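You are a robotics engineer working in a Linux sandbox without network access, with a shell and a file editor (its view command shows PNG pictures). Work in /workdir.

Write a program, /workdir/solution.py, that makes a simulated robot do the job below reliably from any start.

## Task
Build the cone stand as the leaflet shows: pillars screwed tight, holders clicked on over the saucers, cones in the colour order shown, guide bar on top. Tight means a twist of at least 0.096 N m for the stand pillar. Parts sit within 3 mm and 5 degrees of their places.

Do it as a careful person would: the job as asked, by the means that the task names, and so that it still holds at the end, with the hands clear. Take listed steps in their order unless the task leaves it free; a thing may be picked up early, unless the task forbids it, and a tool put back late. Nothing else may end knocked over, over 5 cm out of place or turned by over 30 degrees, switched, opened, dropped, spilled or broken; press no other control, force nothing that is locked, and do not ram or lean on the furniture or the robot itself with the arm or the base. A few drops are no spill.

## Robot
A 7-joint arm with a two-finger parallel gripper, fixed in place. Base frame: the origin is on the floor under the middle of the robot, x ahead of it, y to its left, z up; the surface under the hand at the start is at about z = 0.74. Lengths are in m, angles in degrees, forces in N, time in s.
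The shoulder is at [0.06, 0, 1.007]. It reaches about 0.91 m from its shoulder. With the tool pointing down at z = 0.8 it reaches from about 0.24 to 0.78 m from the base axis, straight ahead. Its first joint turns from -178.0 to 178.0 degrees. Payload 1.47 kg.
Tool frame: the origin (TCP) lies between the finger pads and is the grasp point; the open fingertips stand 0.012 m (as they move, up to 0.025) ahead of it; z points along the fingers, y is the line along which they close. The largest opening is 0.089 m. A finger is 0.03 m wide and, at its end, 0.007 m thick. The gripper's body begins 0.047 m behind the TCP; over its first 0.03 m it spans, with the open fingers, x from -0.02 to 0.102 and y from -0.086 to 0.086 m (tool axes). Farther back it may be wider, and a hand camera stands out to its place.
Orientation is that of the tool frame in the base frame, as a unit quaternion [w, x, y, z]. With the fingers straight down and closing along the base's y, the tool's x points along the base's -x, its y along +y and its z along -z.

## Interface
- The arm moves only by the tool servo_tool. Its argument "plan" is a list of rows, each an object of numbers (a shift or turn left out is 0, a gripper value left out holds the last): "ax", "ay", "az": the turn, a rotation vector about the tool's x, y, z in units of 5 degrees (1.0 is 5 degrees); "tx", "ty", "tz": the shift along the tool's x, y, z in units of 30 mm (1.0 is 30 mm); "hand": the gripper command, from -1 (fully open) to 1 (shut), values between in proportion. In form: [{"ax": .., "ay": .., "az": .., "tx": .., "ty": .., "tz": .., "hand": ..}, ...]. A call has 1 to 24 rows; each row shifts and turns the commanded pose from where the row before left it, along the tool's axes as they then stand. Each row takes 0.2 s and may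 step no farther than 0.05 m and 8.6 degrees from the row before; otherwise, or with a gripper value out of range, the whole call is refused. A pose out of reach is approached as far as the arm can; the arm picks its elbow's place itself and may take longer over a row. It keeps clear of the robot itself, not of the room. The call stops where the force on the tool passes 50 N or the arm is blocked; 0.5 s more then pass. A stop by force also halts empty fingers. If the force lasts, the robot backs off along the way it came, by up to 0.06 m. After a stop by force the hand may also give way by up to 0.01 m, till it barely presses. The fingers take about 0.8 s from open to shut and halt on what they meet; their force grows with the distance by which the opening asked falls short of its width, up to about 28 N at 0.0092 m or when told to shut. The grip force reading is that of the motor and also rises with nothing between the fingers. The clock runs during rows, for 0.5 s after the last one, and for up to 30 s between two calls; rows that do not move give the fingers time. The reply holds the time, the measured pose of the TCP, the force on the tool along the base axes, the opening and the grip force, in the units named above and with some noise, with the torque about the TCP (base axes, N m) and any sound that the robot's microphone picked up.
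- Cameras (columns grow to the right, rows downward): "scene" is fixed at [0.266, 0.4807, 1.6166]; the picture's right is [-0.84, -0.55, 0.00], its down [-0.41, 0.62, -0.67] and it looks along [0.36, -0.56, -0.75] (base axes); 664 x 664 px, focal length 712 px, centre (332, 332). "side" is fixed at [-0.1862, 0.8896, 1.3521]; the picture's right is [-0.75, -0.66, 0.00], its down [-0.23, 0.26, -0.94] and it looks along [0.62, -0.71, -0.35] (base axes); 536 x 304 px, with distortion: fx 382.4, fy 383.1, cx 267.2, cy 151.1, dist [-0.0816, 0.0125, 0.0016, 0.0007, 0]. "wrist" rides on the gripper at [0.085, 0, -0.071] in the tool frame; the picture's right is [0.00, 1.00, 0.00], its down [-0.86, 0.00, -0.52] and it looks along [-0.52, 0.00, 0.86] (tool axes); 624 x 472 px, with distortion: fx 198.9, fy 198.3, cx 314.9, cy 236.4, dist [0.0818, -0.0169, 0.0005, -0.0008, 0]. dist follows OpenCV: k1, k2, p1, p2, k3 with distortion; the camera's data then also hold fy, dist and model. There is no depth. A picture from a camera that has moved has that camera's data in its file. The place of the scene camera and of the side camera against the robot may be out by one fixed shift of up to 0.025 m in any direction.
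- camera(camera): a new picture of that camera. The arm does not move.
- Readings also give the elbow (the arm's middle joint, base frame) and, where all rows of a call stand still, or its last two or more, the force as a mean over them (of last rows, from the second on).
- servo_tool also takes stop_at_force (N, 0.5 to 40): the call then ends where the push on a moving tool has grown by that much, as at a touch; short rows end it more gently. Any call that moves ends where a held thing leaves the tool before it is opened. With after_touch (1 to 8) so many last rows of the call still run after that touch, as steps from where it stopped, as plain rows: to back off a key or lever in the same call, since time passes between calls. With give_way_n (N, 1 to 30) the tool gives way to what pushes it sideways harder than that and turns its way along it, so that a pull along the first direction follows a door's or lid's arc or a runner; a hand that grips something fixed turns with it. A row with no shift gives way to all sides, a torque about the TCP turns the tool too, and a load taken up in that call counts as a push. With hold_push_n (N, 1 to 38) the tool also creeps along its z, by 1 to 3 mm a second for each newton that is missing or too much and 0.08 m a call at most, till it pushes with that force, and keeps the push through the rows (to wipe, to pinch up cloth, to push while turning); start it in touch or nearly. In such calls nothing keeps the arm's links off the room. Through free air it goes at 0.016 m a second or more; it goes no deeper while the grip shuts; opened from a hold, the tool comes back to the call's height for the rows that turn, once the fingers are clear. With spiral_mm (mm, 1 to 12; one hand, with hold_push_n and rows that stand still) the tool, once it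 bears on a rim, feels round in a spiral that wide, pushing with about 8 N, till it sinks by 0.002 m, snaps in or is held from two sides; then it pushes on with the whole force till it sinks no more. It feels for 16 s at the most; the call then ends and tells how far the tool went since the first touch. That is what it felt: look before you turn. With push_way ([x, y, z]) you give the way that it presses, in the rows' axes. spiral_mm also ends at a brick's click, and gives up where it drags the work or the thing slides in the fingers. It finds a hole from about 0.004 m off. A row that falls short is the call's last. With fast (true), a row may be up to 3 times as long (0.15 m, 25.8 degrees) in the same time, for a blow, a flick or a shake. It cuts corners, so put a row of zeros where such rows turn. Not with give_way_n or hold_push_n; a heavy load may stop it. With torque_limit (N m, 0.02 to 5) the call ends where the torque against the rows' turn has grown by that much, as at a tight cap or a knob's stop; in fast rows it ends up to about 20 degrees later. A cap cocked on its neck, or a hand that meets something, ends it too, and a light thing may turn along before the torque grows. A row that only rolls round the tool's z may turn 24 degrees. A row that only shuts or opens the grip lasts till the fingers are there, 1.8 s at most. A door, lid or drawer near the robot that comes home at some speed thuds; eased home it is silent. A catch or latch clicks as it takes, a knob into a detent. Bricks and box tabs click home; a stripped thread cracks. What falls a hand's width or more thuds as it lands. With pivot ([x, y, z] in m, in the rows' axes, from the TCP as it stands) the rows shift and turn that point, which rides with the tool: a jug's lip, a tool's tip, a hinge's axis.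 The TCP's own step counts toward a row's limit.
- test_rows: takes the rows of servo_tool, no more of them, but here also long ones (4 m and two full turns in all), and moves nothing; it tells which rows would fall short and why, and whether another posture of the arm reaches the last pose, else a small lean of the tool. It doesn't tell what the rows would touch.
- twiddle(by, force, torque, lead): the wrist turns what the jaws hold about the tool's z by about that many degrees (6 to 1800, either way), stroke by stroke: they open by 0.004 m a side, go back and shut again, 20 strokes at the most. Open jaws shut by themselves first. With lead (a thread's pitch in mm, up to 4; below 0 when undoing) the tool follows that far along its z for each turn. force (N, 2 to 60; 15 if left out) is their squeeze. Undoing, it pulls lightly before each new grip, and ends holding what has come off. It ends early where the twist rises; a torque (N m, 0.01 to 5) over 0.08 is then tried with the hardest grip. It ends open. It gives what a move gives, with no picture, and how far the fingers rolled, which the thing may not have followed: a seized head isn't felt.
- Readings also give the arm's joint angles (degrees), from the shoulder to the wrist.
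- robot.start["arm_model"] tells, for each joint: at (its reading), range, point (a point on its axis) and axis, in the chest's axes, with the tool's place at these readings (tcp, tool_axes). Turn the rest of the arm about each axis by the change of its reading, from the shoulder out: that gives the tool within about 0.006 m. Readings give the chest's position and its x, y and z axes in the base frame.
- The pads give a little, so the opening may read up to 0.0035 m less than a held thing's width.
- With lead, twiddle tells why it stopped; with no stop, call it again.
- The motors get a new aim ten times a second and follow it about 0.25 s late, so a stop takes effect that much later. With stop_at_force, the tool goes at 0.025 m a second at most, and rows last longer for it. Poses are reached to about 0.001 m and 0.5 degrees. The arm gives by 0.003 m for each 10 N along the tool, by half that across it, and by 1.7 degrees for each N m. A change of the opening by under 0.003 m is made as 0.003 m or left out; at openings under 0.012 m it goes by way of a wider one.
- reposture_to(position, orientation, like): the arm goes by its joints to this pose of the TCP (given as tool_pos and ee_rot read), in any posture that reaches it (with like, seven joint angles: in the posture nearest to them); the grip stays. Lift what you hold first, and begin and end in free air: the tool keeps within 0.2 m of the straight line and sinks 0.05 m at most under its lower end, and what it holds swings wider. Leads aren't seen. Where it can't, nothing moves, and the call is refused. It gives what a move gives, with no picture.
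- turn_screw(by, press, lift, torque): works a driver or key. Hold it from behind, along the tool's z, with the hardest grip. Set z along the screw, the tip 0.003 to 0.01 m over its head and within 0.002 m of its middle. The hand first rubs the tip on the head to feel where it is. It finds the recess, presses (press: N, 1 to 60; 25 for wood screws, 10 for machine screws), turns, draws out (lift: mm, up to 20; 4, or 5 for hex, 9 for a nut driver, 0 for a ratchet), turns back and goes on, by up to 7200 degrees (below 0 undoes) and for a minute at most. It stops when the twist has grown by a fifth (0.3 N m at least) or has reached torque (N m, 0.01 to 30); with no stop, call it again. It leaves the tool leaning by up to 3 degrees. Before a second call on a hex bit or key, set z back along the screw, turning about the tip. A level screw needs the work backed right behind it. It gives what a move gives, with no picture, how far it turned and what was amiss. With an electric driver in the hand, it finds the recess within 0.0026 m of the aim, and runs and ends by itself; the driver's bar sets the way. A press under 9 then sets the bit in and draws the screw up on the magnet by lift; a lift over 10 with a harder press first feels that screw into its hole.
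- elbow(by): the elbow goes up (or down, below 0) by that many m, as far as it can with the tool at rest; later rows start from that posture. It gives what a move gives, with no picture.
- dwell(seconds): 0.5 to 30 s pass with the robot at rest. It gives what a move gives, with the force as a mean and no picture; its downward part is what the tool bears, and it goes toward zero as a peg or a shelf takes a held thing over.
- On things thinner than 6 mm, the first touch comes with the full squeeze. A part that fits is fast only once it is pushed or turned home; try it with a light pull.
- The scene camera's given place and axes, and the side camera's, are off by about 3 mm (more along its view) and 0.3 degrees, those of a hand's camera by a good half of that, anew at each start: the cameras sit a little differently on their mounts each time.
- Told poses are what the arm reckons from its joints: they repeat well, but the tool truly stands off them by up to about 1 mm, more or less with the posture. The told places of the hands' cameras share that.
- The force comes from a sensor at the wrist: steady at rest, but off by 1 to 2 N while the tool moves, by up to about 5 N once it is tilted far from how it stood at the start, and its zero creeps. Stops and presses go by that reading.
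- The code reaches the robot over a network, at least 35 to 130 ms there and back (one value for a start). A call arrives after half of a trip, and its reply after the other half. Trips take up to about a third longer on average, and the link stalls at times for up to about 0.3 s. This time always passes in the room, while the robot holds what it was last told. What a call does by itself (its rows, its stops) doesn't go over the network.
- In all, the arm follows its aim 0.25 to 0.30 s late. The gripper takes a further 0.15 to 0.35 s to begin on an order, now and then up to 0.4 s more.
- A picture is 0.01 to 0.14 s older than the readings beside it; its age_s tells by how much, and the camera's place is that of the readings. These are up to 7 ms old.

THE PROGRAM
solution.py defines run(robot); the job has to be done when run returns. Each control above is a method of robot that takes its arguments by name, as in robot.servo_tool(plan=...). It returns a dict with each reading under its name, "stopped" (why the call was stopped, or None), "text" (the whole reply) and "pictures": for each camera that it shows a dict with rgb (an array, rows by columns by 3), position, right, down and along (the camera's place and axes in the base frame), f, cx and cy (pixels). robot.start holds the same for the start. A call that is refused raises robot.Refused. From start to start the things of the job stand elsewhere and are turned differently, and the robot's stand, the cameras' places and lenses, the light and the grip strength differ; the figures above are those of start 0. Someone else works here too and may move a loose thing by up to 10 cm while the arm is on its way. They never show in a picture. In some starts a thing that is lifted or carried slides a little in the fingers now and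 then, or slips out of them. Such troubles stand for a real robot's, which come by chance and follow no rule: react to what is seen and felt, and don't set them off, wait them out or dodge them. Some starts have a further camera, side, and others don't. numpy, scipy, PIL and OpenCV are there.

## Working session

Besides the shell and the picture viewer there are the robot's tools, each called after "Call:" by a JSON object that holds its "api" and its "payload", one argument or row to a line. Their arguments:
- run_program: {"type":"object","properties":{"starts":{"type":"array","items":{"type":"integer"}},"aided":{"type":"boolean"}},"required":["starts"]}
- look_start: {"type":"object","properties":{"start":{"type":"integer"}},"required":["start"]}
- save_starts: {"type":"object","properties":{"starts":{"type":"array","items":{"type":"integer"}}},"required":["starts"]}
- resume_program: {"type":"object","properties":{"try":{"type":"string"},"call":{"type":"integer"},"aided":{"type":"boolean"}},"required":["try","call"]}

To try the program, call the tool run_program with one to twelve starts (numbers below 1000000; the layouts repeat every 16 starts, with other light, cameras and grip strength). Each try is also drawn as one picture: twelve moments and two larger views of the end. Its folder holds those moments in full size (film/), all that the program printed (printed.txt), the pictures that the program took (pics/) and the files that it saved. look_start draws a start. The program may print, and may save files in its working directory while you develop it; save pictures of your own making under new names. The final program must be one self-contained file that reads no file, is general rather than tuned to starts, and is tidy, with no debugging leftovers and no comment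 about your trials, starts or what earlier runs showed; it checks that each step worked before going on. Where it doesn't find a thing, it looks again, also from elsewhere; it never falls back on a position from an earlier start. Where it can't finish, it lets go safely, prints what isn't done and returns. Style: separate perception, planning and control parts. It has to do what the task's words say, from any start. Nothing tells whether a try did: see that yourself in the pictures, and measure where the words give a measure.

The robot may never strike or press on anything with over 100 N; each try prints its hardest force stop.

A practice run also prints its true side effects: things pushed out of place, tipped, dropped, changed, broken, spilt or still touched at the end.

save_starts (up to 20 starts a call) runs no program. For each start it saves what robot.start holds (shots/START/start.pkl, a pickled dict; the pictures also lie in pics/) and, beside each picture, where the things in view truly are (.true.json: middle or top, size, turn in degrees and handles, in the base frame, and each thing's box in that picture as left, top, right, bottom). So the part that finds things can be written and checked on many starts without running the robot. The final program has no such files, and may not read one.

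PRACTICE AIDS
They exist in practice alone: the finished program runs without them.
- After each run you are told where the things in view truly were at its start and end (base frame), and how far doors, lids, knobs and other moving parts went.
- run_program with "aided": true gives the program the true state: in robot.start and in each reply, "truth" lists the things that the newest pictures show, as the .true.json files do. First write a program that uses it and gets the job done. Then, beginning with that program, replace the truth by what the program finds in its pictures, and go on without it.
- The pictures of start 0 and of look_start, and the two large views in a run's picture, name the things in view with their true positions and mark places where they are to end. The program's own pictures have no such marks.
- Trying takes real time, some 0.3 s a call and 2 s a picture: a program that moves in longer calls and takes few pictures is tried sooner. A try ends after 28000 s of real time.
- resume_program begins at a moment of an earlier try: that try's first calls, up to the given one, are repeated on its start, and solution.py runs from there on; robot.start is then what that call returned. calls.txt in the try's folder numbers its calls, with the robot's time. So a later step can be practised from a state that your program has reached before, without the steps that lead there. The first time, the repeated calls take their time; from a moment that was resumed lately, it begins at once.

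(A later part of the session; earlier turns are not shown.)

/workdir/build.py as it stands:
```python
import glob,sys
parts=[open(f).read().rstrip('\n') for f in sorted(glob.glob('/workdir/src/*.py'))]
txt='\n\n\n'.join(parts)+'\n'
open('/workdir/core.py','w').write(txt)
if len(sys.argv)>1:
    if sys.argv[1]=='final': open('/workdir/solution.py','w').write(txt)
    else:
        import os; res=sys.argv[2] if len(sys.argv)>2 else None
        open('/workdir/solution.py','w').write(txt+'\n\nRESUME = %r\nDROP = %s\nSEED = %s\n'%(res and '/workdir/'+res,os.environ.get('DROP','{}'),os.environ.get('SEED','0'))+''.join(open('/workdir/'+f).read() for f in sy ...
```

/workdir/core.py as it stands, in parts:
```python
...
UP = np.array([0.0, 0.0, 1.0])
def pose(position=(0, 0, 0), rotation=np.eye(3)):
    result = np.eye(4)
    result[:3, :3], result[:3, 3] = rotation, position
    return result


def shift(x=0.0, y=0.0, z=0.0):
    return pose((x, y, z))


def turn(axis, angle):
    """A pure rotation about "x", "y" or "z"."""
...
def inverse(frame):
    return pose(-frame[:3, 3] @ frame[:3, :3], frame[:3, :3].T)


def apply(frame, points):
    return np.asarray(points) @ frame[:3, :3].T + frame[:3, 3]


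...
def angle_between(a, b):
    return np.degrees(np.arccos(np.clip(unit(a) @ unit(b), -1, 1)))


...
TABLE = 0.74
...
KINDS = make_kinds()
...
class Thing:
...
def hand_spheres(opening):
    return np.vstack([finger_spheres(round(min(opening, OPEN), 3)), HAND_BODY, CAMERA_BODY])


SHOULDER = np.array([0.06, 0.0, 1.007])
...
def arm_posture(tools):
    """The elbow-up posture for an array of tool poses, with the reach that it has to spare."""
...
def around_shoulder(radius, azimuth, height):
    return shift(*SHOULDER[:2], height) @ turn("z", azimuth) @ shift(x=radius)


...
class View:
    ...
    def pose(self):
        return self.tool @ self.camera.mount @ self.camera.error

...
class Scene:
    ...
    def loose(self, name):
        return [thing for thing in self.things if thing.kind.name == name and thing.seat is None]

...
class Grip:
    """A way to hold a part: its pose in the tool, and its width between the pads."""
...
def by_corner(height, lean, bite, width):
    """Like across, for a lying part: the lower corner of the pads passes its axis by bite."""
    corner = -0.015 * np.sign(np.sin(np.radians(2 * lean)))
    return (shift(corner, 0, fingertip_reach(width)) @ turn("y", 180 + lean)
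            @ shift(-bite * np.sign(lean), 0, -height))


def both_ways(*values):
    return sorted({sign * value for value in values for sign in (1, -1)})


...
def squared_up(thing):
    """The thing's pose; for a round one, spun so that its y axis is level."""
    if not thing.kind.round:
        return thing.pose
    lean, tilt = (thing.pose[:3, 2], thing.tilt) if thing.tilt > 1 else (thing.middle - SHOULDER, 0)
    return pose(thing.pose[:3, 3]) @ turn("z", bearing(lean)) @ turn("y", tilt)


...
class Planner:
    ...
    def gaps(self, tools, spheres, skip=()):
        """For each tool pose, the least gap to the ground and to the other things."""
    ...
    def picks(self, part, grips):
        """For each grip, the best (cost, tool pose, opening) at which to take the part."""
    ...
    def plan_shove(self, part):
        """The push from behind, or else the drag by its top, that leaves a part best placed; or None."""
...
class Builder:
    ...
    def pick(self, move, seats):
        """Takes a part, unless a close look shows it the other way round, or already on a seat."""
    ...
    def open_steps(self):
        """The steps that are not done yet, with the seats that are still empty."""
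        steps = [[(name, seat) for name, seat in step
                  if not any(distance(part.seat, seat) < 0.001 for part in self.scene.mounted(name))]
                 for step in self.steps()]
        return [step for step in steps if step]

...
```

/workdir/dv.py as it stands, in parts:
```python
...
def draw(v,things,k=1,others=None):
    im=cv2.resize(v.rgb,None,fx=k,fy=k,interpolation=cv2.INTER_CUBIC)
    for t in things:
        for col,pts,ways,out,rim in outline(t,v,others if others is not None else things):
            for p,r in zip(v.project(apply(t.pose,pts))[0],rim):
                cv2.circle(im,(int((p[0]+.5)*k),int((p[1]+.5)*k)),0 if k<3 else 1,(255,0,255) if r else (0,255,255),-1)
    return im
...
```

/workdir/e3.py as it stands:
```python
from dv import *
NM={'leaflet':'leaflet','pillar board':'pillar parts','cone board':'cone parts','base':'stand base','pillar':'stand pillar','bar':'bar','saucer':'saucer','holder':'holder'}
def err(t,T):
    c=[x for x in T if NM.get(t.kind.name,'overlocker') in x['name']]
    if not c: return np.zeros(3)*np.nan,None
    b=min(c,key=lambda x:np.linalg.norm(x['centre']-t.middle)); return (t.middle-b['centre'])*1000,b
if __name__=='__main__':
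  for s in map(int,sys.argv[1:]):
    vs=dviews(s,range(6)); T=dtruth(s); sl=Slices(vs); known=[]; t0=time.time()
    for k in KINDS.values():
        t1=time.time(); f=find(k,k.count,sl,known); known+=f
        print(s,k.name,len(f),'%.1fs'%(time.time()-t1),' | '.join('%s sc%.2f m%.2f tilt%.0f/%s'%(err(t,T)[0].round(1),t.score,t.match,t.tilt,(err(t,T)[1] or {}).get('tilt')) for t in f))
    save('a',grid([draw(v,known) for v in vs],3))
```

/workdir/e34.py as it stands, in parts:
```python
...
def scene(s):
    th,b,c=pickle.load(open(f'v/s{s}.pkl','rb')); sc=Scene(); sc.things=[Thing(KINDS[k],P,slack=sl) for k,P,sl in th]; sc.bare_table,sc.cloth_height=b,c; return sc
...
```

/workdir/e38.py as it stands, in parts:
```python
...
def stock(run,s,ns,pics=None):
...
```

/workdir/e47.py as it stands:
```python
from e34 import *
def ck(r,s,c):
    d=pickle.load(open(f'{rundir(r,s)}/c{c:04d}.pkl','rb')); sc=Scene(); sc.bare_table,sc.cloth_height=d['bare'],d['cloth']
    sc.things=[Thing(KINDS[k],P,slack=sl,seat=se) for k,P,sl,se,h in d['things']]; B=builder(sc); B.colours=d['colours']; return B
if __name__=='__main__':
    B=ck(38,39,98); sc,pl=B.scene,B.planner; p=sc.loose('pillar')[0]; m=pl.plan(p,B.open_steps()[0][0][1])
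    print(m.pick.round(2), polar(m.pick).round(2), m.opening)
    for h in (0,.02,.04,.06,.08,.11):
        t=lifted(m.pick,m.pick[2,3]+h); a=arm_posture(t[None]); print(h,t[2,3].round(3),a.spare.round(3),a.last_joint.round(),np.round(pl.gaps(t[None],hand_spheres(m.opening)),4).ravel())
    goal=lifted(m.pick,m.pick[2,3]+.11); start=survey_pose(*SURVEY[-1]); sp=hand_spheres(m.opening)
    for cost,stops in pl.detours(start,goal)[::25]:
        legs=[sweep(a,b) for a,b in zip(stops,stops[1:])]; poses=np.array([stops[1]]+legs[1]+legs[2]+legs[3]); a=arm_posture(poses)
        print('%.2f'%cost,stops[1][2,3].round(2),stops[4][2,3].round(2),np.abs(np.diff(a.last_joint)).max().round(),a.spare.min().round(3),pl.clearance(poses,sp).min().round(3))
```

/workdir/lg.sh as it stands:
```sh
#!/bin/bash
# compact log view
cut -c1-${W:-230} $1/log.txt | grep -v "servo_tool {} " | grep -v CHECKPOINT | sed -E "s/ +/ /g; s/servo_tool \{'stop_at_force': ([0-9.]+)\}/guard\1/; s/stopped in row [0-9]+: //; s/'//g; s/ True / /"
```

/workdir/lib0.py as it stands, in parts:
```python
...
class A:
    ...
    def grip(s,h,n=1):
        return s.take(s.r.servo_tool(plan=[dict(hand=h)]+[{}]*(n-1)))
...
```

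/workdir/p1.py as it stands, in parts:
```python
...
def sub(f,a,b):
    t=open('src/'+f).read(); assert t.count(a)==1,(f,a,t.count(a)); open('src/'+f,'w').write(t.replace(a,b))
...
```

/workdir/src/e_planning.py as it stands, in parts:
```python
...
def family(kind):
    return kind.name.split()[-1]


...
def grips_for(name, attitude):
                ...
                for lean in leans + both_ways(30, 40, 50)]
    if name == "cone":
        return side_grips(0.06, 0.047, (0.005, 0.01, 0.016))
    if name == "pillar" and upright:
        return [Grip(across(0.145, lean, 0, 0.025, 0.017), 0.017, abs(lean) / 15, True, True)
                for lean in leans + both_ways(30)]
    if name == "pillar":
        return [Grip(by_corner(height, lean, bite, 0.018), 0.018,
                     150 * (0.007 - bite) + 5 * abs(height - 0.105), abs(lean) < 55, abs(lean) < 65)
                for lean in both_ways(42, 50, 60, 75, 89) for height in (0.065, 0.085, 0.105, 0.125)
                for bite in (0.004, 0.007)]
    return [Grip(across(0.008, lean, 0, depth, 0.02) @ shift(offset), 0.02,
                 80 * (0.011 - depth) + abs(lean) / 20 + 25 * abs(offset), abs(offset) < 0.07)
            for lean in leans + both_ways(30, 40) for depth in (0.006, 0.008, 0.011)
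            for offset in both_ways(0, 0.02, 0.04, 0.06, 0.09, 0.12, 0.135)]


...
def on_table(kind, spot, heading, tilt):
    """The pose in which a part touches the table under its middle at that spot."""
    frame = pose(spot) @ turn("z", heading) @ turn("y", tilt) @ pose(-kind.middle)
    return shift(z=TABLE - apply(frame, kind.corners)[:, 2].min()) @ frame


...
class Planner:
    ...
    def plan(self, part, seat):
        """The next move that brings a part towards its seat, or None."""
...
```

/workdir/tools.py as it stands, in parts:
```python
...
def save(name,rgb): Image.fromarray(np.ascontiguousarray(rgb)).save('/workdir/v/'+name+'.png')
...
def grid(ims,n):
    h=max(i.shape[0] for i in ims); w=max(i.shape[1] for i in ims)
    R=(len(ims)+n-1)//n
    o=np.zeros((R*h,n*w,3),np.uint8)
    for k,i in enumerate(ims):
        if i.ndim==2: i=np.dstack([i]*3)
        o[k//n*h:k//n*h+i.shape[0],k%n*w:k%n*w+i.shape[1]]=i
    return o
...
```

```bash
cd /workdir; W=170 ./lg.sh runs/039_start51 | awk '($1>=50)' | grep -v "guard\|reposture" | head -50; cat e42.py; cat > e48.py <<'E'
from e38 import *
B,vs,T=stock(39,51,range(18,24))
save('a',grid([draw(v,B.scene.loose('pillar'),1,B.scene.things) for v in (vs[0],vs[5])],2))
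E
python e48.py
```

```text
 51 209.6 v16 refine pillar m0.33 err [-0.2 -0.1 0. ] tilt 0/0
 53 211.4 v17 refine pillar m0.36 err [-0.1 0.1 0. ] tilt 0/0
 54 215.2 lowered, left -0.6 mm, xy off [ 0.4 -0.2]
 57 219.5 v18 held s0.25 pillar m0.33 err [-0.2 0.2 -0.1] tilt 0/0 <- [-0.1 0.3 -0.1] tilt 0/0
 58 221.7 TROUBLE a move was stopped: the held thing left the tool; the commanded pose is now the measured one
 72 248.3 STOCK v19-24 missing [] base 0.58
 72 248.3 pillar m0.26 err [ 1.7 -1.1 -0.2] tilt 96/94 [ 0.815 -0.354 0.754]
 72 248.3 TROUBLE no part for the next step is found within reach
 85 288.0 STOCK v25-30 missing [] base 0.58
 85 288.0 pillar m0.39 err [-0.4 0.6 1.1] tilt 94/94 [ 0.813 -0.352 0.755]
 88 318.4 v31 refine pillar m0.23 err [-0.8 0.1 1. ] tilt 94/94
 91 324.6 lowered, left 0.1 mm, xy off [0.4 0.6]
 91 324.6 DRAG [ 0.777 -0.362 0.792] [-0.001 0.061 0. ]
 92 328.7 TROUBLE no part for the next step is found within reach
 105 351.7 STOCK v32-37 missing [] base 0.58
 105 351.7 pillar m0.47 err [ 0.1 -0.6 -0.3] tilt 94/94 [ 0.813 -0.339 0.754]
 108 377.9 v38 refine pillar m0.48 err [-0.1 -0.4 -0.3] tilt 94/94
 110 381.7 lowered, left -0.5 mm, xy off [-0.1 -0.3]
 110 381.7 DRAG [ 0.743 -0.323 0.792] [0.035 0.05 0. ]
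 111 385.7 TROUBLE no part for the next step is found within reach
 124 409.5 STOCK v39-44 missing [] base 0.58
 124 409.5 pillar m0.37 err [-0.2 -0.7 0.6] tilt 94/93 [ 0.826 -0.321 0.754]
 127 435.1 v45 refine pillar m0.45 err [-0. -0.7 0.7] tilt 94/93
 130 439.8 lowered, left 0.1 mm, xy off [-0.4 -0.3]
 130 439.8 DRAG [ 0.765 -0.315 0.792] [0.003 0.061 0. ]
 131 443.9 TROUBLE no part for the next step is found within reach
 144 468.4 STOCK v46-51 missing [] base 0.58
 144 468.4 pillar m0.50 err [-0. 0.9 0.7] tilt 93/93 [ 0.828 -0.299 0.754]
 148 500.1 v52 refine pillar m0.34 err [-3.1 0.5 0.9] tilt 93/93
 150 504.0 lowered, left -0.6 mm, xy off [-0.3 0.5]
 150 504.0 DRAG [ 0.77 -0.288 0.791] [0.039 0.038 0. ]
 151 507.7 TROUBLE no part for the next step is found within reach
 165 532.9 STOCK v53-58 missing [] base 0.58
 165 532.9 pillar m0.44 err [-0.9 -0.2 0.9] tilt 90/90 [ 0.836 -0.291 0.749]
 168 559.1 v59 refine pillar m0.52 err [-0.7 -0.2 0.9] tilt 90/90
 170 562.9 lowered, left -0.4 mm, xy off [-0.2 0.3]
 170 562.9 DRAG [ 0.81 -0.31 0.782] [0.033 0.031 0. ]
 171 566.2 TROUBLE no part for the next step is found within reach
Traceback (most recent call last):
 File "solution.py", line 2538, in run
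 try: _run(robot)
 ~~~~^^^^^^^
 File "solution.py", line 2419, in run
 builder.build()
 ~~~~~~~~~~~~~^^
 File "solution.py", line 2402, in build
 self.advance(self.open_steps()[0])
 ~~~~~~~~~~~~^^^^^^^^^^^^^^^^^^^^^^
 File "solution.py", line 2476, in g
 r = f(s, *a, **k)
from e38 import *
ims=[]
for a in sys.argv[1:]:
    r,s,n0,n1=map(int,a.split(',')); B,vs,T=stock(r,s,range(n0,n1+1),ims)
    for name in dict(B.open_steps()[0]):
        for t in B.scene.loose(name):
            t0=time.time(); d=B.planner.plan_shove(t); print('   drag',name,d and (round(d.cost,1),d.tool[:3,3].round(3),'lean %.0f'%angle_between(d.tool[:3,2],-UP),d.way.round(3)),'%.0fs'%(time.time()-t0))
save('a',grid(ims,6))
39 51 range(18, 24) 18s missing []
    pillar [ 0.817 -0.354  0.756] m0.25 [ 4.5 -1.3  1.6] tilt 95/94 plan None 0s
```

View /workdir/v/a.png

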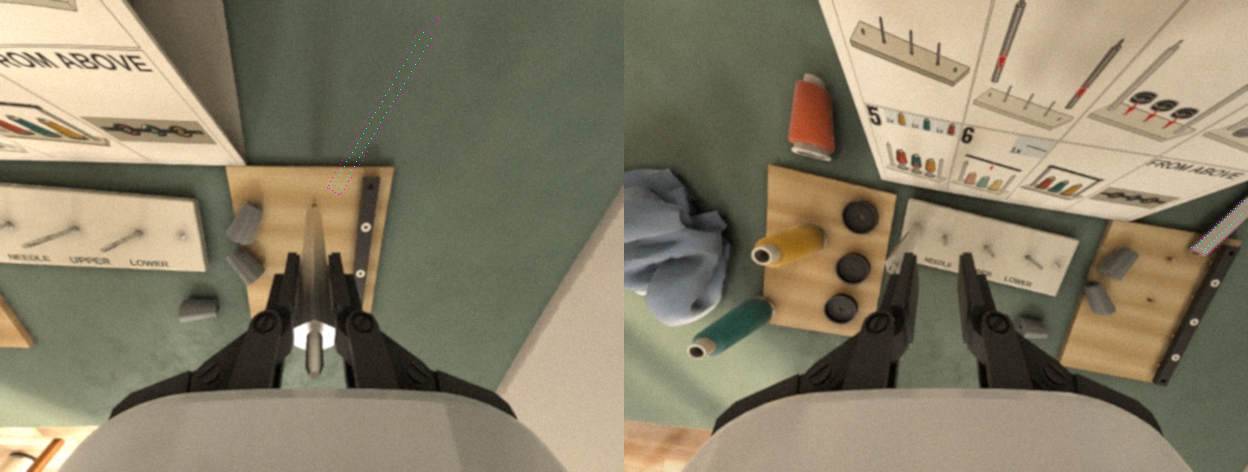

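```bash
cd /workdir && cat > e48.py <<'E'
from e47 import *
for c in (72,105,124,144,165):
    B=ck(39,51,c); sc,pl=B.scene,B.planner; p=sc.loose('pillar')[0]
    print(c,'foot',p.pose[:3,3].round(3),'r %.3f'%np.linalg.norm((p.pose[:3,3]-SHOULDER)[:2]),'axis',p.pose[:3,2].round(2))
    for h in (0.01,0.025,0.045,0.065):
        out=[]
        for lean in both_ways(28,35,42,50,60,75,89):
            g=Grip(by_corner(h,lean,0.004,0.018),0.018,0); r=pl.picks(p,[g])
            if r: out.append('%d:%.1f'%(lean,r[g][0]))
        print('  h',h,out)
    if c==72:
      for lean in (35,42,50):
        for sp in range(0,360,15):
          for sg in (1,-1):
            t=squared_up(p)@turn('z',sp)@inverse(by_corner(.065,sg*lean,0.004,0.018))
            if t[2,2]<-.4 and abs(t[2,1])<.1: a=arm_posture(np.array([t,shift(z=.04)@t])); print('     ',sg*lean,sp,a.spare.round(3),a.last_joint.round(),np.round(pl.gaps(t[None],hand_spheres(.03),[p]),4).ravel())
E
python e48.py
```

```text
72 foot [ 0.737 -0.309  0.762] r 0.744 axis [ 0.86 -0.5  -0.1 ]
  h 0.01 []
  h 0.025 []
  h 0.045 []
  h 0.065 []
      35 150 [-0.352 -0.351] [-170. -169.] [-1.    0.05]
      -35 330 [-0.352 -0.351] [10. 11.] [-1.    0.05]
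      42 150 [-0.324 -0.324] [-172. -171.] [-1.    0.05]
      -42 330 [-0.324 -0.324] [8. 9.] [-1.    0.05]
      50 150 [-0.289 -0.29 ] [-173. -173.] [-1.    0.05]
      -50 330 [-0.289 -0.29 ] [7. 7.] [-1.    0.05]
105 foot [ 0.74  -0.287  0.759] r 0.738 axis [ 0.81 -0.58 -0.06]
  h 0.01 []
  h 0.025 []
  h 0.045 []
  h 0.065 []
124 foot [ 0.75  -0.272  0.759] r 0.742 axis [ 0.84 -0.54 -0.06]
  h 0.01 []
  h 0.025 []
  h 0.045 []
  h 0.065 []
144 foot [ 0.765 -0.235  0.759] r 0.743 axis [ 0.7  -0.71 -0.06]
  h 0.01 []
  h 0.025 []
  h 0.045 []
  h 0.065 []
165 foot [ 0.775 -0.225  0.749] r 0.749 axis [ 0.68 -0.73  0.  ]
  h 0.01 []
  h 0.025 []
  h 0.045 []
  h 0.065 []
```

```bash
cd /workdir && cat > p2.py <<'E'
from p1 import *
sub('e_planning.py','''                for lean in both_ways(42, 50, 60, 75, 89) for height in (0.065, 0.085, 0.105, 0.125)
                for bite in (0.004, 0.007)]
''','''                for lean in both_ways(42, 50, 60, 75, 89, 105, 120, 130, 140)
                for height in (0.045, 0.065, 0.085, 0.105, 0.125) for bite in (0.004, 0.007)]
''')
sub('e_planning.py','''                     150 * (0.007 - bite) + 5 * abs(height - 0.105), abs(lean) < 55, abs(lean) < 65)
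''','''                     150 * (0.007 - bite) + 5 * abs(height - 0.105) + 1.0 * (height < 0.06),
                     abs(lean) < 55 and height > 0.06, abs(lean) < 65 and height > 0.06)
''')
E
python p2.py; cat > e49.py <<'E'
from e47 import *
B=ck(39,51,72); sc,pl=B.scene,B.planner; p=sc.loose('pillar')[0]; t0=time.time(); m=pl.plan(p,B.open_steps()[0][0][1]); print(m and (m.cost,m.resting_goals,angle_between(m.pick[:3,2],-UP),apply(inverse(m.grip.in_tool),(0,0,0.02)).round(3)),time.time()-t0)
sc.things=[]
rs=(.2,.24,.28,.32,.68,.72,.76,.8,.84,.88)
print('feasible headings of 8 by radius',rs)
for name,tilt in (('pillar',90),('pillar',0),('saucer',0),('saucer',180),('holder',95.8),('holder',0),('holder',180),('red cone',95.6),('red cone',0),('bar',0)):
    K=KINDS[name]; out=[]
    for r in rs:
        s=''
        for h in (range(0,360,45) if 45<tilt<135 or name=='bar' else (0,)):
            t=Thing(K,on_table(K,np.array([.06+r,0,TABLE]),h,tilt)@turn('z',30*(name=='pillar' and tilt==90)))
            s+='#' if pl.picks(t,grips_for(family(K),t.attitude)) else '.'
        out.append(s.ljust(8))
    print('%-9s %3d'%(name,tilt),' '.join(out),flush=True)
E
timeout 570 python e49.py
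```

```text
(np.float64(5.437547933354549), <bound method Planner.lying_goals of <core.Planner object at 0x7f36fbef1fd0>>, np.float64(24.48842899681474), array([0.005, 0.   , 0.075])) 0.45697689056396484
feasible headings of 8 by radius (0.2, 0.24, 0.28, 0.32, 0.68, 0.72, 0.76, 0.8, 0.84, 0.88)
pillar     90 ######## ######## ######## ######## ######## ##.###.# ##.###.# ##.###.# ##.###.# #...#...
pillar      0 #        #        #        #        #        #        #        #        .        .       
saucer      0 #        #        #        #        #        #        #        #        .        .       
saucer    180 #        #        #        #        #        #        #        #        #        #       
holder     95 ######## ######## ######## ######## ######## ######## ######## ######.# #.####.. ..#.#...
holder      0 #        #        #        #        #        #        #        #        #        .       
holder    180 #        #        #        #        #        #        #        #        #        #       
red cone   95 ######## ######## ######## ######## ######## ######## ######## ######## ######## ....#...
red cone    0 #        #        #        #        #        #        #        #        #        #       
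bar         0 ######## ######## ######## ######## ######## ##.###.# ##.###.# ##.###.# #...#... ........
```

```bash
cd /workdir && cat > e50.py <<'E'
from e47 import *
B=ck(39,51,72); sc,pl=B.scene,B.planner; p=sc.loose('pillar')[0]; rest=[t for t in sc.things if t is not p and t.kind.name!='bar']; seat=B.open_steps()[0][0][1]
for name,tilt in (('pillar',90),('bar',0)):
  K=KINDS[name]
  for r,az,h in ((.76,-45,90),(.80,-42,75),(.83,-40,100),(.86,-35,60)):
    t=Thing(K,on_table(K,around_shoulder(r,az,TABLE)[:3,3],az+h,tilt)@turn('z',30*(name=='pillar'))); sc.things=rest+[t]; pl.stuck_at=[]; out=[]
    for k in range(4):
        if pl.plan(t,seat): out.append('GRIP'); break
        d=pl.plan_shove(t)
        if not d: out.append('NONE'); break
        w=d.way*min(1,.05/np.linalg.norm(d.way)); out.append('%s l%.0f c%.1f'%((w*100).round(1)[:2],angle_between(d.tool[:3,2],-UP),d.cost)); t.pose=pose(w)@t.pose
    print(name,r,h,out,flush=True)
E
timeout 570 python e50.py
```

```text
pillar 0.76 90 ['[-3.5  3.5] l24 c-2.9', 'GRIP']
pillar 0.8 75 ['[-2.7  4.2] l24 c5.3', '[-2.7  4.2] l18 c-3.5', 'GRIP']
pillar 0.83 100 ['[-5.  0.] l36 c6.1', '[-4.3  2.5] l24 c5.3', '[-4.3  2.5] l18 c-3.3', 'GRIP']
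pillar 0.86 60 ['[-2.1  4.5] l36 c6.2', '[-2.1  4.5] l36 c-2.1', 'GRIP']
bar 0.76 90 ['[-3.5  3.5] l24 c-2.7', 'GRIP']
bar 0.8 75 ['[-0.3  5. ] l24 c5.6', '[-4.   2.1] l18 c-2.3', 'GRIP']
bar 0.83 100 ['[-4.3  2.5] l36 c6.1', '[-4.3  2.5] l24 c5.0', 'NONE']
bar 0.86 60 ['[-2.1  4.5] l36 c6.1', '[-3.8  2.7] l24 c-1.9', 'GRIP']
```

```bash
cd /workdir && for s in 56 58; do W=150 ./lg.sh runs/039_start$s | awk '($1>=22 && $1<=135)' | grep -v "guard\|reposture\|refine" | awk '/lowered/{printf "%s ", $5; next} {print}' | head -24; echo; done;  W=200 ./lg.sh runs/039_start58 | awk '($1>=388 && $1<=440)' | grep -v "reposture\|refine" | head -40
```

```text
-1.1  31 79.6 v12 held s0.27 pillar m0.33 err [ 0.7 1.6 -0.3] tilt 0/1 <- [ 0.6 1.6 -0.3] tilt 0/1
 33 84.6 v13 held s0.34 pillar m0.42 err [-0.3 1.7 -0.1] tilt 0/0 <- [-0.3 1.6 -0.1] tilt 0/0
 33 84.6 v13 track base m0.43 err [ 0.4 2.4 -0.1] tilt 0/0 yaw -0.1
-0.6  38 89.9 v14 held s0.33 pillar m0.42 err [-0.9 0.7 0.1] tilt 0/0 <- [-0.9 0.6 0.1] tilt 0/0
 38 89.9 v14 track base m0.41 err [ 0.5 1.9 -0.1] tilt 0/0 yaw -0.2
11.7 8.0  50 165.3 twiddle {by: 1800, force: 15, torque: 0.13, lead: 1.25} [0.5579, 0.1107, 0.9011] F [0.4, 0.0, 0.0] w 0.0264 J2 12 J3 -10 J7 1
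 51 208.6 twiddle {by: 1800, force: 15, torque: 0.13, lead: 1.25} [0.5575, 0.1104, 0.8999] F [0.6, -0.2, 0.1] w 0.0264 J2 12 J3 6 J7 -9
 53 210.4 v15 track base m0.49 err [-0.1 1.5 -0.2] tilt 0/0 yaw -0.1
 53 210.4 PICK pillar [ 0.718 -0.334 0.839] mount cost 1.0 lean 13 w 0.017
-0.3  65 228.5 v18 held s0.29 pillar m0.37 err [0. 1.2 0.1] tilt 0/0 <- [0.1 0.9 0. ] tilt 0/0
 67 232.1 v19 held s0.35 pillar m0.41 err [ 0.4 1.1 -0.4] tilt 1/1 <- [ 0.4 0.9 -0.4] tilt 0/1
 67 232.1 v19 track base m0.55 err [ 0.1 0.6 -0.2] tilt 0/0 yaw -0.0
0.0  71 236.4 v20 held s0.32 pillar m0.37 err [-0. 1. -0.3] tilt 0/0 <- [-0. 0.9 -0.3] tilt 0/0
 71 236.4 v20 track base m0.58 err [ 0.1 0.6 -0.2] tilt 0/0 yaw -0.0
11.9 12.1 12.0 12.0 12.1 12.0 11.9 11.9 11.8 12.1 2.9  112 283.9 TROUBLE the pillar did not go on
 115 288.2 v21 held s0.31 pillar m0.35 err [-0.7 1.3 -3.6] tilt 6/6 <- [ 3.7 0.3 -1.2] tilt 0/6
 115 288.2 v21 track base m0.57 err [ 0.2 0.5 -0.2] tilt 0/0 yaw -0.0
-0.2  120 293.8 v22 held s0.29 pillar m0.31 err [-0.4 1.5 -3.7] tilt 0/0 <- [-0.5 1.5 -3.6] tilt 0/0
 120 293.8 v22 track base m0.59 err [ 0.2 0.5 -0.3] tilt 0/0 yaw -0.0
8.8 4.8 
1.0  28 81.5 v12 held s0.33 pillar m0.42 err [-0.3 -0.6 0.1] tilt 0/0 <- [-0.2 -0.7 -0. ] tilt 0/0
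 30 86.0 v13 held s0.30 pillar m0.40 err [-0.3 -0.1 0.5] tilt 0/0 <- [-0.2 -0.1 0.4] tilt 0/0
 30 86.0 v13 track base m0.54 err [-0.5 -0.3 -0.1] tilt 0/0 yaw 0.1
-0.8  35 91.1 v14 held s0.29 pillar m0.38 err [-0.6 0.2 0.4] tilt 0/0 <- [-0.6 0.2 0.4] tilt 0/0
 35 91.1 v14 track base m0.57 err [-0.4 -0.3 -0.1] tilt 0/0 yaw 0.1
12.2 8.3  44 162.4 twiddle {by: 1800, force: 15, torque: 0.13, lead: 1.25} [0.4436, 0.092, 0.9033] F [0.0, 0.2, 0.4] w 0.026 J2 -10 J3 9 J7 153 
 45 205.4 twiddle {by: 1800, force: 15, torque: 0.13, lead: 1.25} [0.4443, 0.0926, 0.9016] F [0.0, 0.5, 0.3] w 0.0264 J2 -9 J3 1 J7 -11
 47 207.2 v15 track base m0.59 err [-0.3 -0.3 -0.1] tilt 0/0 yaw 0.1
 47 207.2 PICK pillar [ 0.721 -0.242 0.839] mount cost 0.5 lean 7 w 0.017
-0.1  59 225.5 v18 held s0.32 pillar m0.39 err [-1.2 -0.6 0.5] tilt 0/0 <- [-1.2 -0.7 0.6] tilt 0/0
 61 229.4 v19 held s0.31 pillar m0.40 err [-0.3 -0.3 0.6] tilt 0/0 <- [-0.3 -0.3 0.6] tilt 0/0
 61 229.4 v19 track base m0.46 err [-1.8 -1. -0.1] tilt 0/0 yaw 0.1
-0.4  64 232.9 v20 held s0.26 pillar m0.34 err [-0.2 -0.2 0.5] tilt 0/0 <- [-0.2 -0.2 0.5] tilt 0/0
 64 232.9 v20 track base m0.45 err [-1.6 -0.9 -0.1] tilt 0/0 yaw 0.2
12.1 12.1 12.3 12.1 12.2 12.2 12.2 12.0 11.8 11.9 12.1 2.9  107 281.3 TROUBLE the pillar did not go on
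 110 285.5 v21 held s0.24 pillar m0.31 err [-2.1 -0.5 -3.2] tilt 5/5 <- [ 2.1 -0.3 -0.7] tilt 0/5
 110 285.5 v21 track base m0.47 err [-1.3 -0.6 -0.1] tilt 0/0 yaw -0.0
-0.3  112 288.1 v22 held s0.24 pillar m0.29 err [-1.7 -0.3 -3.5] tilt 1/0 <- [-1.7 -0.3 -3.5] tilt 1/0
 112 288.1 v22 track base m0.48 err [-1.4 -0.7 -0.2] tilt 0/0 yaw 0.0
8.8 4.8  129 306.2 v23 track base m0.50 err [-1. -0.5 -0.2] tilt 0/0 yaw 0.1
-0.3  131 374.8 twiddle {by: 1800, force: 15, torque: 0.13, lead: 1.25} [0.6995, 0.1107, 0.9035] F [-0.2, 0.2, -0.1] w 0.026 J2 42 J3 -27 J7 
 132 418.0 twiddle {by: 1800, force: 15, torque: 0.13, lead: 1.25} [0.6992, 0.1106, 0.9019] F [0.2, 0.4, 0.1] w 0.0264 J2 40 J3 4 J7 -4 
 134 419.7 v24 track base m0.51 err [-0.9 -0.7 -0.2] tilt 0/0 yaw 0.1
 134 419.7 PICK saucer [0.599 0.285 0.755] mount cost 1.8 lean 7 w 0.058

 388 896.3 guard4.0 [0.6434, 0.1031, 0.8388] F [0.0, 0.4, 0.6] w 0.0292 J2 30 J3 22 J7 -36 TOUCH
 388 896.3 lowered, left 32.1 mm, xy off [ 0.3 -0. ]
 396 906.4 guard4.0 [0.6411, 0.1038, 0.8636] F [-0.6, 0.4, 0.8] w 0.0 J2 30 J3 17 J7 -14 TOUCH
 396 906.4 lowered, left 31.4 mm, xy off [0.6 0.1]
 397 909.4 servo_tool {hold_push_n: 15.0, give_way_n: 1.0} [0.6409, 0.1037, 0.8545] F [-1.9, 0.1, 15.1] w 0.0 J2 30 J3 16 J7 -13 
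 398 912.3 servo_tool {hold_push_n: 22.0, give_way_n: 1.0} [0.6403, 0.1034, 0.8538] F [-0.9, 0.1, 21.8] w 0.0 J2 30 J3 16 J7 -13 
 399 915.3 servo_tool {hold_push_n: 28.0, give_way_n: 1.0} [0.6397, 0.1032, 0.8534] F [-0.7, -0.2, 29.4] w 0.0 J2 30 J3 16 J7 -14 
 400 918.3 servo_tool {hold_push_n: 33.0, give_way_n: 1.0} [0.638, 0.1028, 0.8379] F [1.1, 0.3, 30.5] w 0.0 J2 30 J3 16 J7 -13 
 401 921.3 servo_tool {hold_push_n: 38.0, give_way_n: 1.0} [0.638, 0.1028, 0.8378] F [1.0, 0.3, 39.2] w 0.0 J2 30 J3 16 J7 -13 
 402 924.3 servo_tool {hold_push_n: 38.0, give_way_n: 1.0} [0.638, 0.1028, 0.8378] F [1.2, 0.4, 39.2] w 0.0 J2 30 J3 16 J7 -13 
 404 928.9 servo_tool {hold_push_n: 1.0, give_way_n: 1.0} [0.6309, 0.1014, 0.8378] F [1.5, 0.9, 2.3] w 0.0 J2 30 J3 16 J7 -14 
 404 928.9 TROUBLE the holder does not go home
 417 951.7 STOCK v94-99 missing [] base 0.59
 417 951.7 MISSED cone holder [0.646, 0.107, 0.789] 1
 422 969.6 guard4.0 [0.6407, 0.103, 0.8382] F [-0.4, 0.6, 1.2] w 0.0 J2 32 J3 19 J7 -12 TOUCH
 422 969.6 lowered, left 6.1 mm, xy off [ 1.1 -0.3]
 423 972.6 servo_tool {hold_push_n: 15.0, give_way_n: 1.0} [0.6404, 0.1028, 0.8377] F [-0.9, 0.7, 14.2] w 0.0 J2 32 J3 19 J7 -12 
 424 975.6 servo_tool {hold_push_n: 22.0, give_way_n: 1.0} [0.6403, 0.1025, 0.8342] F [0.0, 1.2, 21.3] w 0.0 J2 32 J3 19 J7 -12 heard: snap
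 425 977.8 servo_tool {hold_push_n: 1.0, give_way_n: 1.0} [0.636, 0.1019, 0.8344] F [0.2, 0.6, 1.1] w 0.0 J2 32 J3 19 J7 -13 
 427 979.6 v100 track base m0.60 err [ 0.1 -0.4 -0.1] tilt 0/0 yaw 0.1
 427 979.6 PICK teal cone [0.492 0.42 0.799] mount cost 0.2 lean 0 w 0.045
 434 991.5 guard4.0 [0.4923, 0.4203, 0.831] F [0.0, 0.6, 0.2] w 0.0652 J2 37 J3 26 J7 11 
 434 991.5 lowered, left -1.3 mm, xy off [-0.1 0.5]
 436 995.9 guard5.0 [0.4921, 0.4207, 0.8715] F [0.0, 0.8, -0.9] w 0.0448 J2 34 J3 28 J7 11 
 437 995.9 v103 held s0.21 teal cone m0.22 err [ 0.1 -0.2 -0.2] tilt 0/0 <- [ 0.3 -0.2 -0.4] tilt 0/0
 439 999.7 v104 held s0.23 teal cone m0.24 err [-0.5 -0.5 -0. ] tilt 0/0 <- [-0.4 -0.6 -0.1] tilt 0/0
 439 999.7 v104 track base m0.54 err [-0.5 -0.4 -0.1] tilt 0/0 yaw 0.0
 440 1002.4 guard4.0 [0.5719, 0.1015, 0.9009] F [-0.1, 0.8, -0.4] w 0.0448 J2 15 J3 18 J7 -4 
 440 1002.4 lowered, left 0.4 mm, xy off [0.6 0.1]
```

```bash
cd /workdir && W=130 ./lg.sh runs/039_start56 | awk '($1>=70 && $1<=127)' | grep  "guard4\|guard5" | cut -d' ' -f2,4-14,19- | head -28; grep -n "^9[0-9] \|^7[2-9] " runs/039_start56/joints.txt | cut -c1-110 | head -8
```

```text
72 guard5.0 [0.5652, -0.1452, 0.9249] F [0.1, -0.5, -1.3] w 0.0167 J2 -4 
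76 guard4.0 [0.5652, -0.1494, 0.9096] F [0.3, -0.4, 0.2] w 0.0167 J2 -6 stopped 
77 guard5.0 [0.5647, -0.1492, 0.9166] F [0.2, -0.5, -1.3] w 0.0167 J2 -6 
81 guard4.0 [0.5662, -0.1452, 0.9098] F [0.3, -0.6, 0.2] w 0.0167 J2 -5 stopped 
82 guard5.0 [0.5657, -0.1451, 0.9162] F [0.3, -0.6, -1.3] w 0.0167 J2 -5 
84 guard4.0 [0.5673, -0.1461, 0.9097] F [0.5, -0.4, -0.1] w 0.0167 J2 -5 stopped
85 guard5.0 [0.5666, -0.1458, 0.917] F [0.1, -0.5, -1.4] w 0.0167 J2 -5 
88 guard4.0 [0.5667, -0.1443, 0.9097] F [0.3, -0.5, -0.1] w 0.0167 J2 -5 stopped
89 guard5.0 [0.5667, -0.1443, 0.9169] F [0.1, -0.4, -1.3] w 0.0167 J2 -5 
91 guard4.0 [0.5647, -0.1436, 0.9098] F [0.3, -0.5, 0.2] w 0.0167 J2 -5 stopped 
92 guard5.0 [0.5648, -0.1439, 0.9169] F [0.1, -0.5, -1.3] w 0.0167 J2 -5 
96 guard4.0 [0.5645, -0.1448, 0.9097] F [0.3, -0.5, -0.2] w 0.0167 J2 -5 stopped
97 guard5.0 [0.5643, -0.1448, 0.9162] F [0.3, -0.3, -1.5] w 0.0167 J2 -5 
99 guard4.0 [0.565, -0.147, 0.9096] F [0.3, -0.6, -0.1] w 0.0167 J2 -5 stopped i
100 guard5.0 [0.5648, -0.1468, 0.9167] F [0.3, -0.6, -1.4] w 0.0167 J2 -5 
102 guard4.0 [0.5668, -0.1471, 0.9096] F [0.6, -0.5, -0.1] w 0.0167 J2 -5 stopped
103 guard5.0 [0.5667, -0.1468, 0.9165] F [0.3, -0.4, -1.4] w 0.0167 J2 -5 
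106 guard4.0 [0.5693, -0.1458, 0.9095] F [0.5, -0.5, 0.0] w 0.0167 J2 -5 stopped 
107 guard5.0 [0.5689, -0.1452, 0.9164] F [0.1, -0.5, -1.5] w 0.0167 J2 -5 
109 guard4.0 [0.5672, -0.1426, 0.9098] F [0.1, -0.2, 0.2] w 0.0167 J2 -4 stopped 
110 guard5.0 [0.5673, -0.143, 0.9164] F [0.1, -0.4, -1.2] w 0.0167 J2 -4 
112 guard4.0 [0.5648, -0.1434, 0.9006] F [-0.1, -0.4, 0.2] w 0.0167 J2 -5 stopped
113 guard5.0 [0.5643, -0.1434, 0.9509] F [0.4, -0.5, -1.4] w 0.0167 J2 -4 
116 guard4.0 [0.5645, -0.1452, 0.92] F [0.3, -0.4, -1.3] w 0.0167 J2 -6 
122 guard5.0 [0.5643, -0.1456, 0.927] F [0.0, -0.5, -1.4] w 0.0167 J2 -6 
126 guard4.0 [0.5641, -0.1495, 0.909] F [0.5, -0.5, -0.3] w 0.0167 J2 -6 stopped 
127 guard5.0 [0.5634, -0.1495, 0.9162] F [0.1, -0.4, -1.5] w 0.0167 J2 -6 
72:72 servo_tool [0.5652, -0.1452, 0.9249] [-12.4, 5.0, -4.0, 122.2, 1.6, 40.2, -4.5]
73:73 servo_tool [0.5655, -0.1495, 0.9257] [-12.6, 5.6, -4.2, 121.1, 1.7, 41.4, -5.0]
74:74 servo_tool [0.564, -0.1493, 0.9248] [-12.6, 5.0, -4.2, 122.2, 1.8, 40.2, -5.2]
75:75 servo_tool [0.5656, -0.1497, 0.9243] [-12.8, 5.5, -4.2, 121.4, 2.4, 40.8, -5.6]
76:76 servo_tool [0.5652, -0.1494, 0.9096] [-12.7, 6.7, -4.1, 122.7, 2.6, 38.4, -5.8]
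77:77 servo_tool [0.5647, -0.1492, 0.9166] [-12.7, 6.0, -4.2, 122.2, 2.4, 39.5, -5.7]
78:78 servo_tool [0.5656, -0.145, 0.9171] [-12.1, 5.9, -4.1, 122.4, 0.9, 39.4, -3.4]
79:79 servo_tool [0.5662, -0.1462, 0.9164] [-12.4, 5.9, -4.0, 122.5, 1.8, 38.9, -4.8]
```

```bash
cd /workdir && DROP="{'pillar':(0.55,2),'saucer':(0.35,2),'holder':(0.2,2),'cone':(0.4,2),'bar':(0.7,2)}" SEED=11 python build.py dev.py
```

```text
(no output)
```

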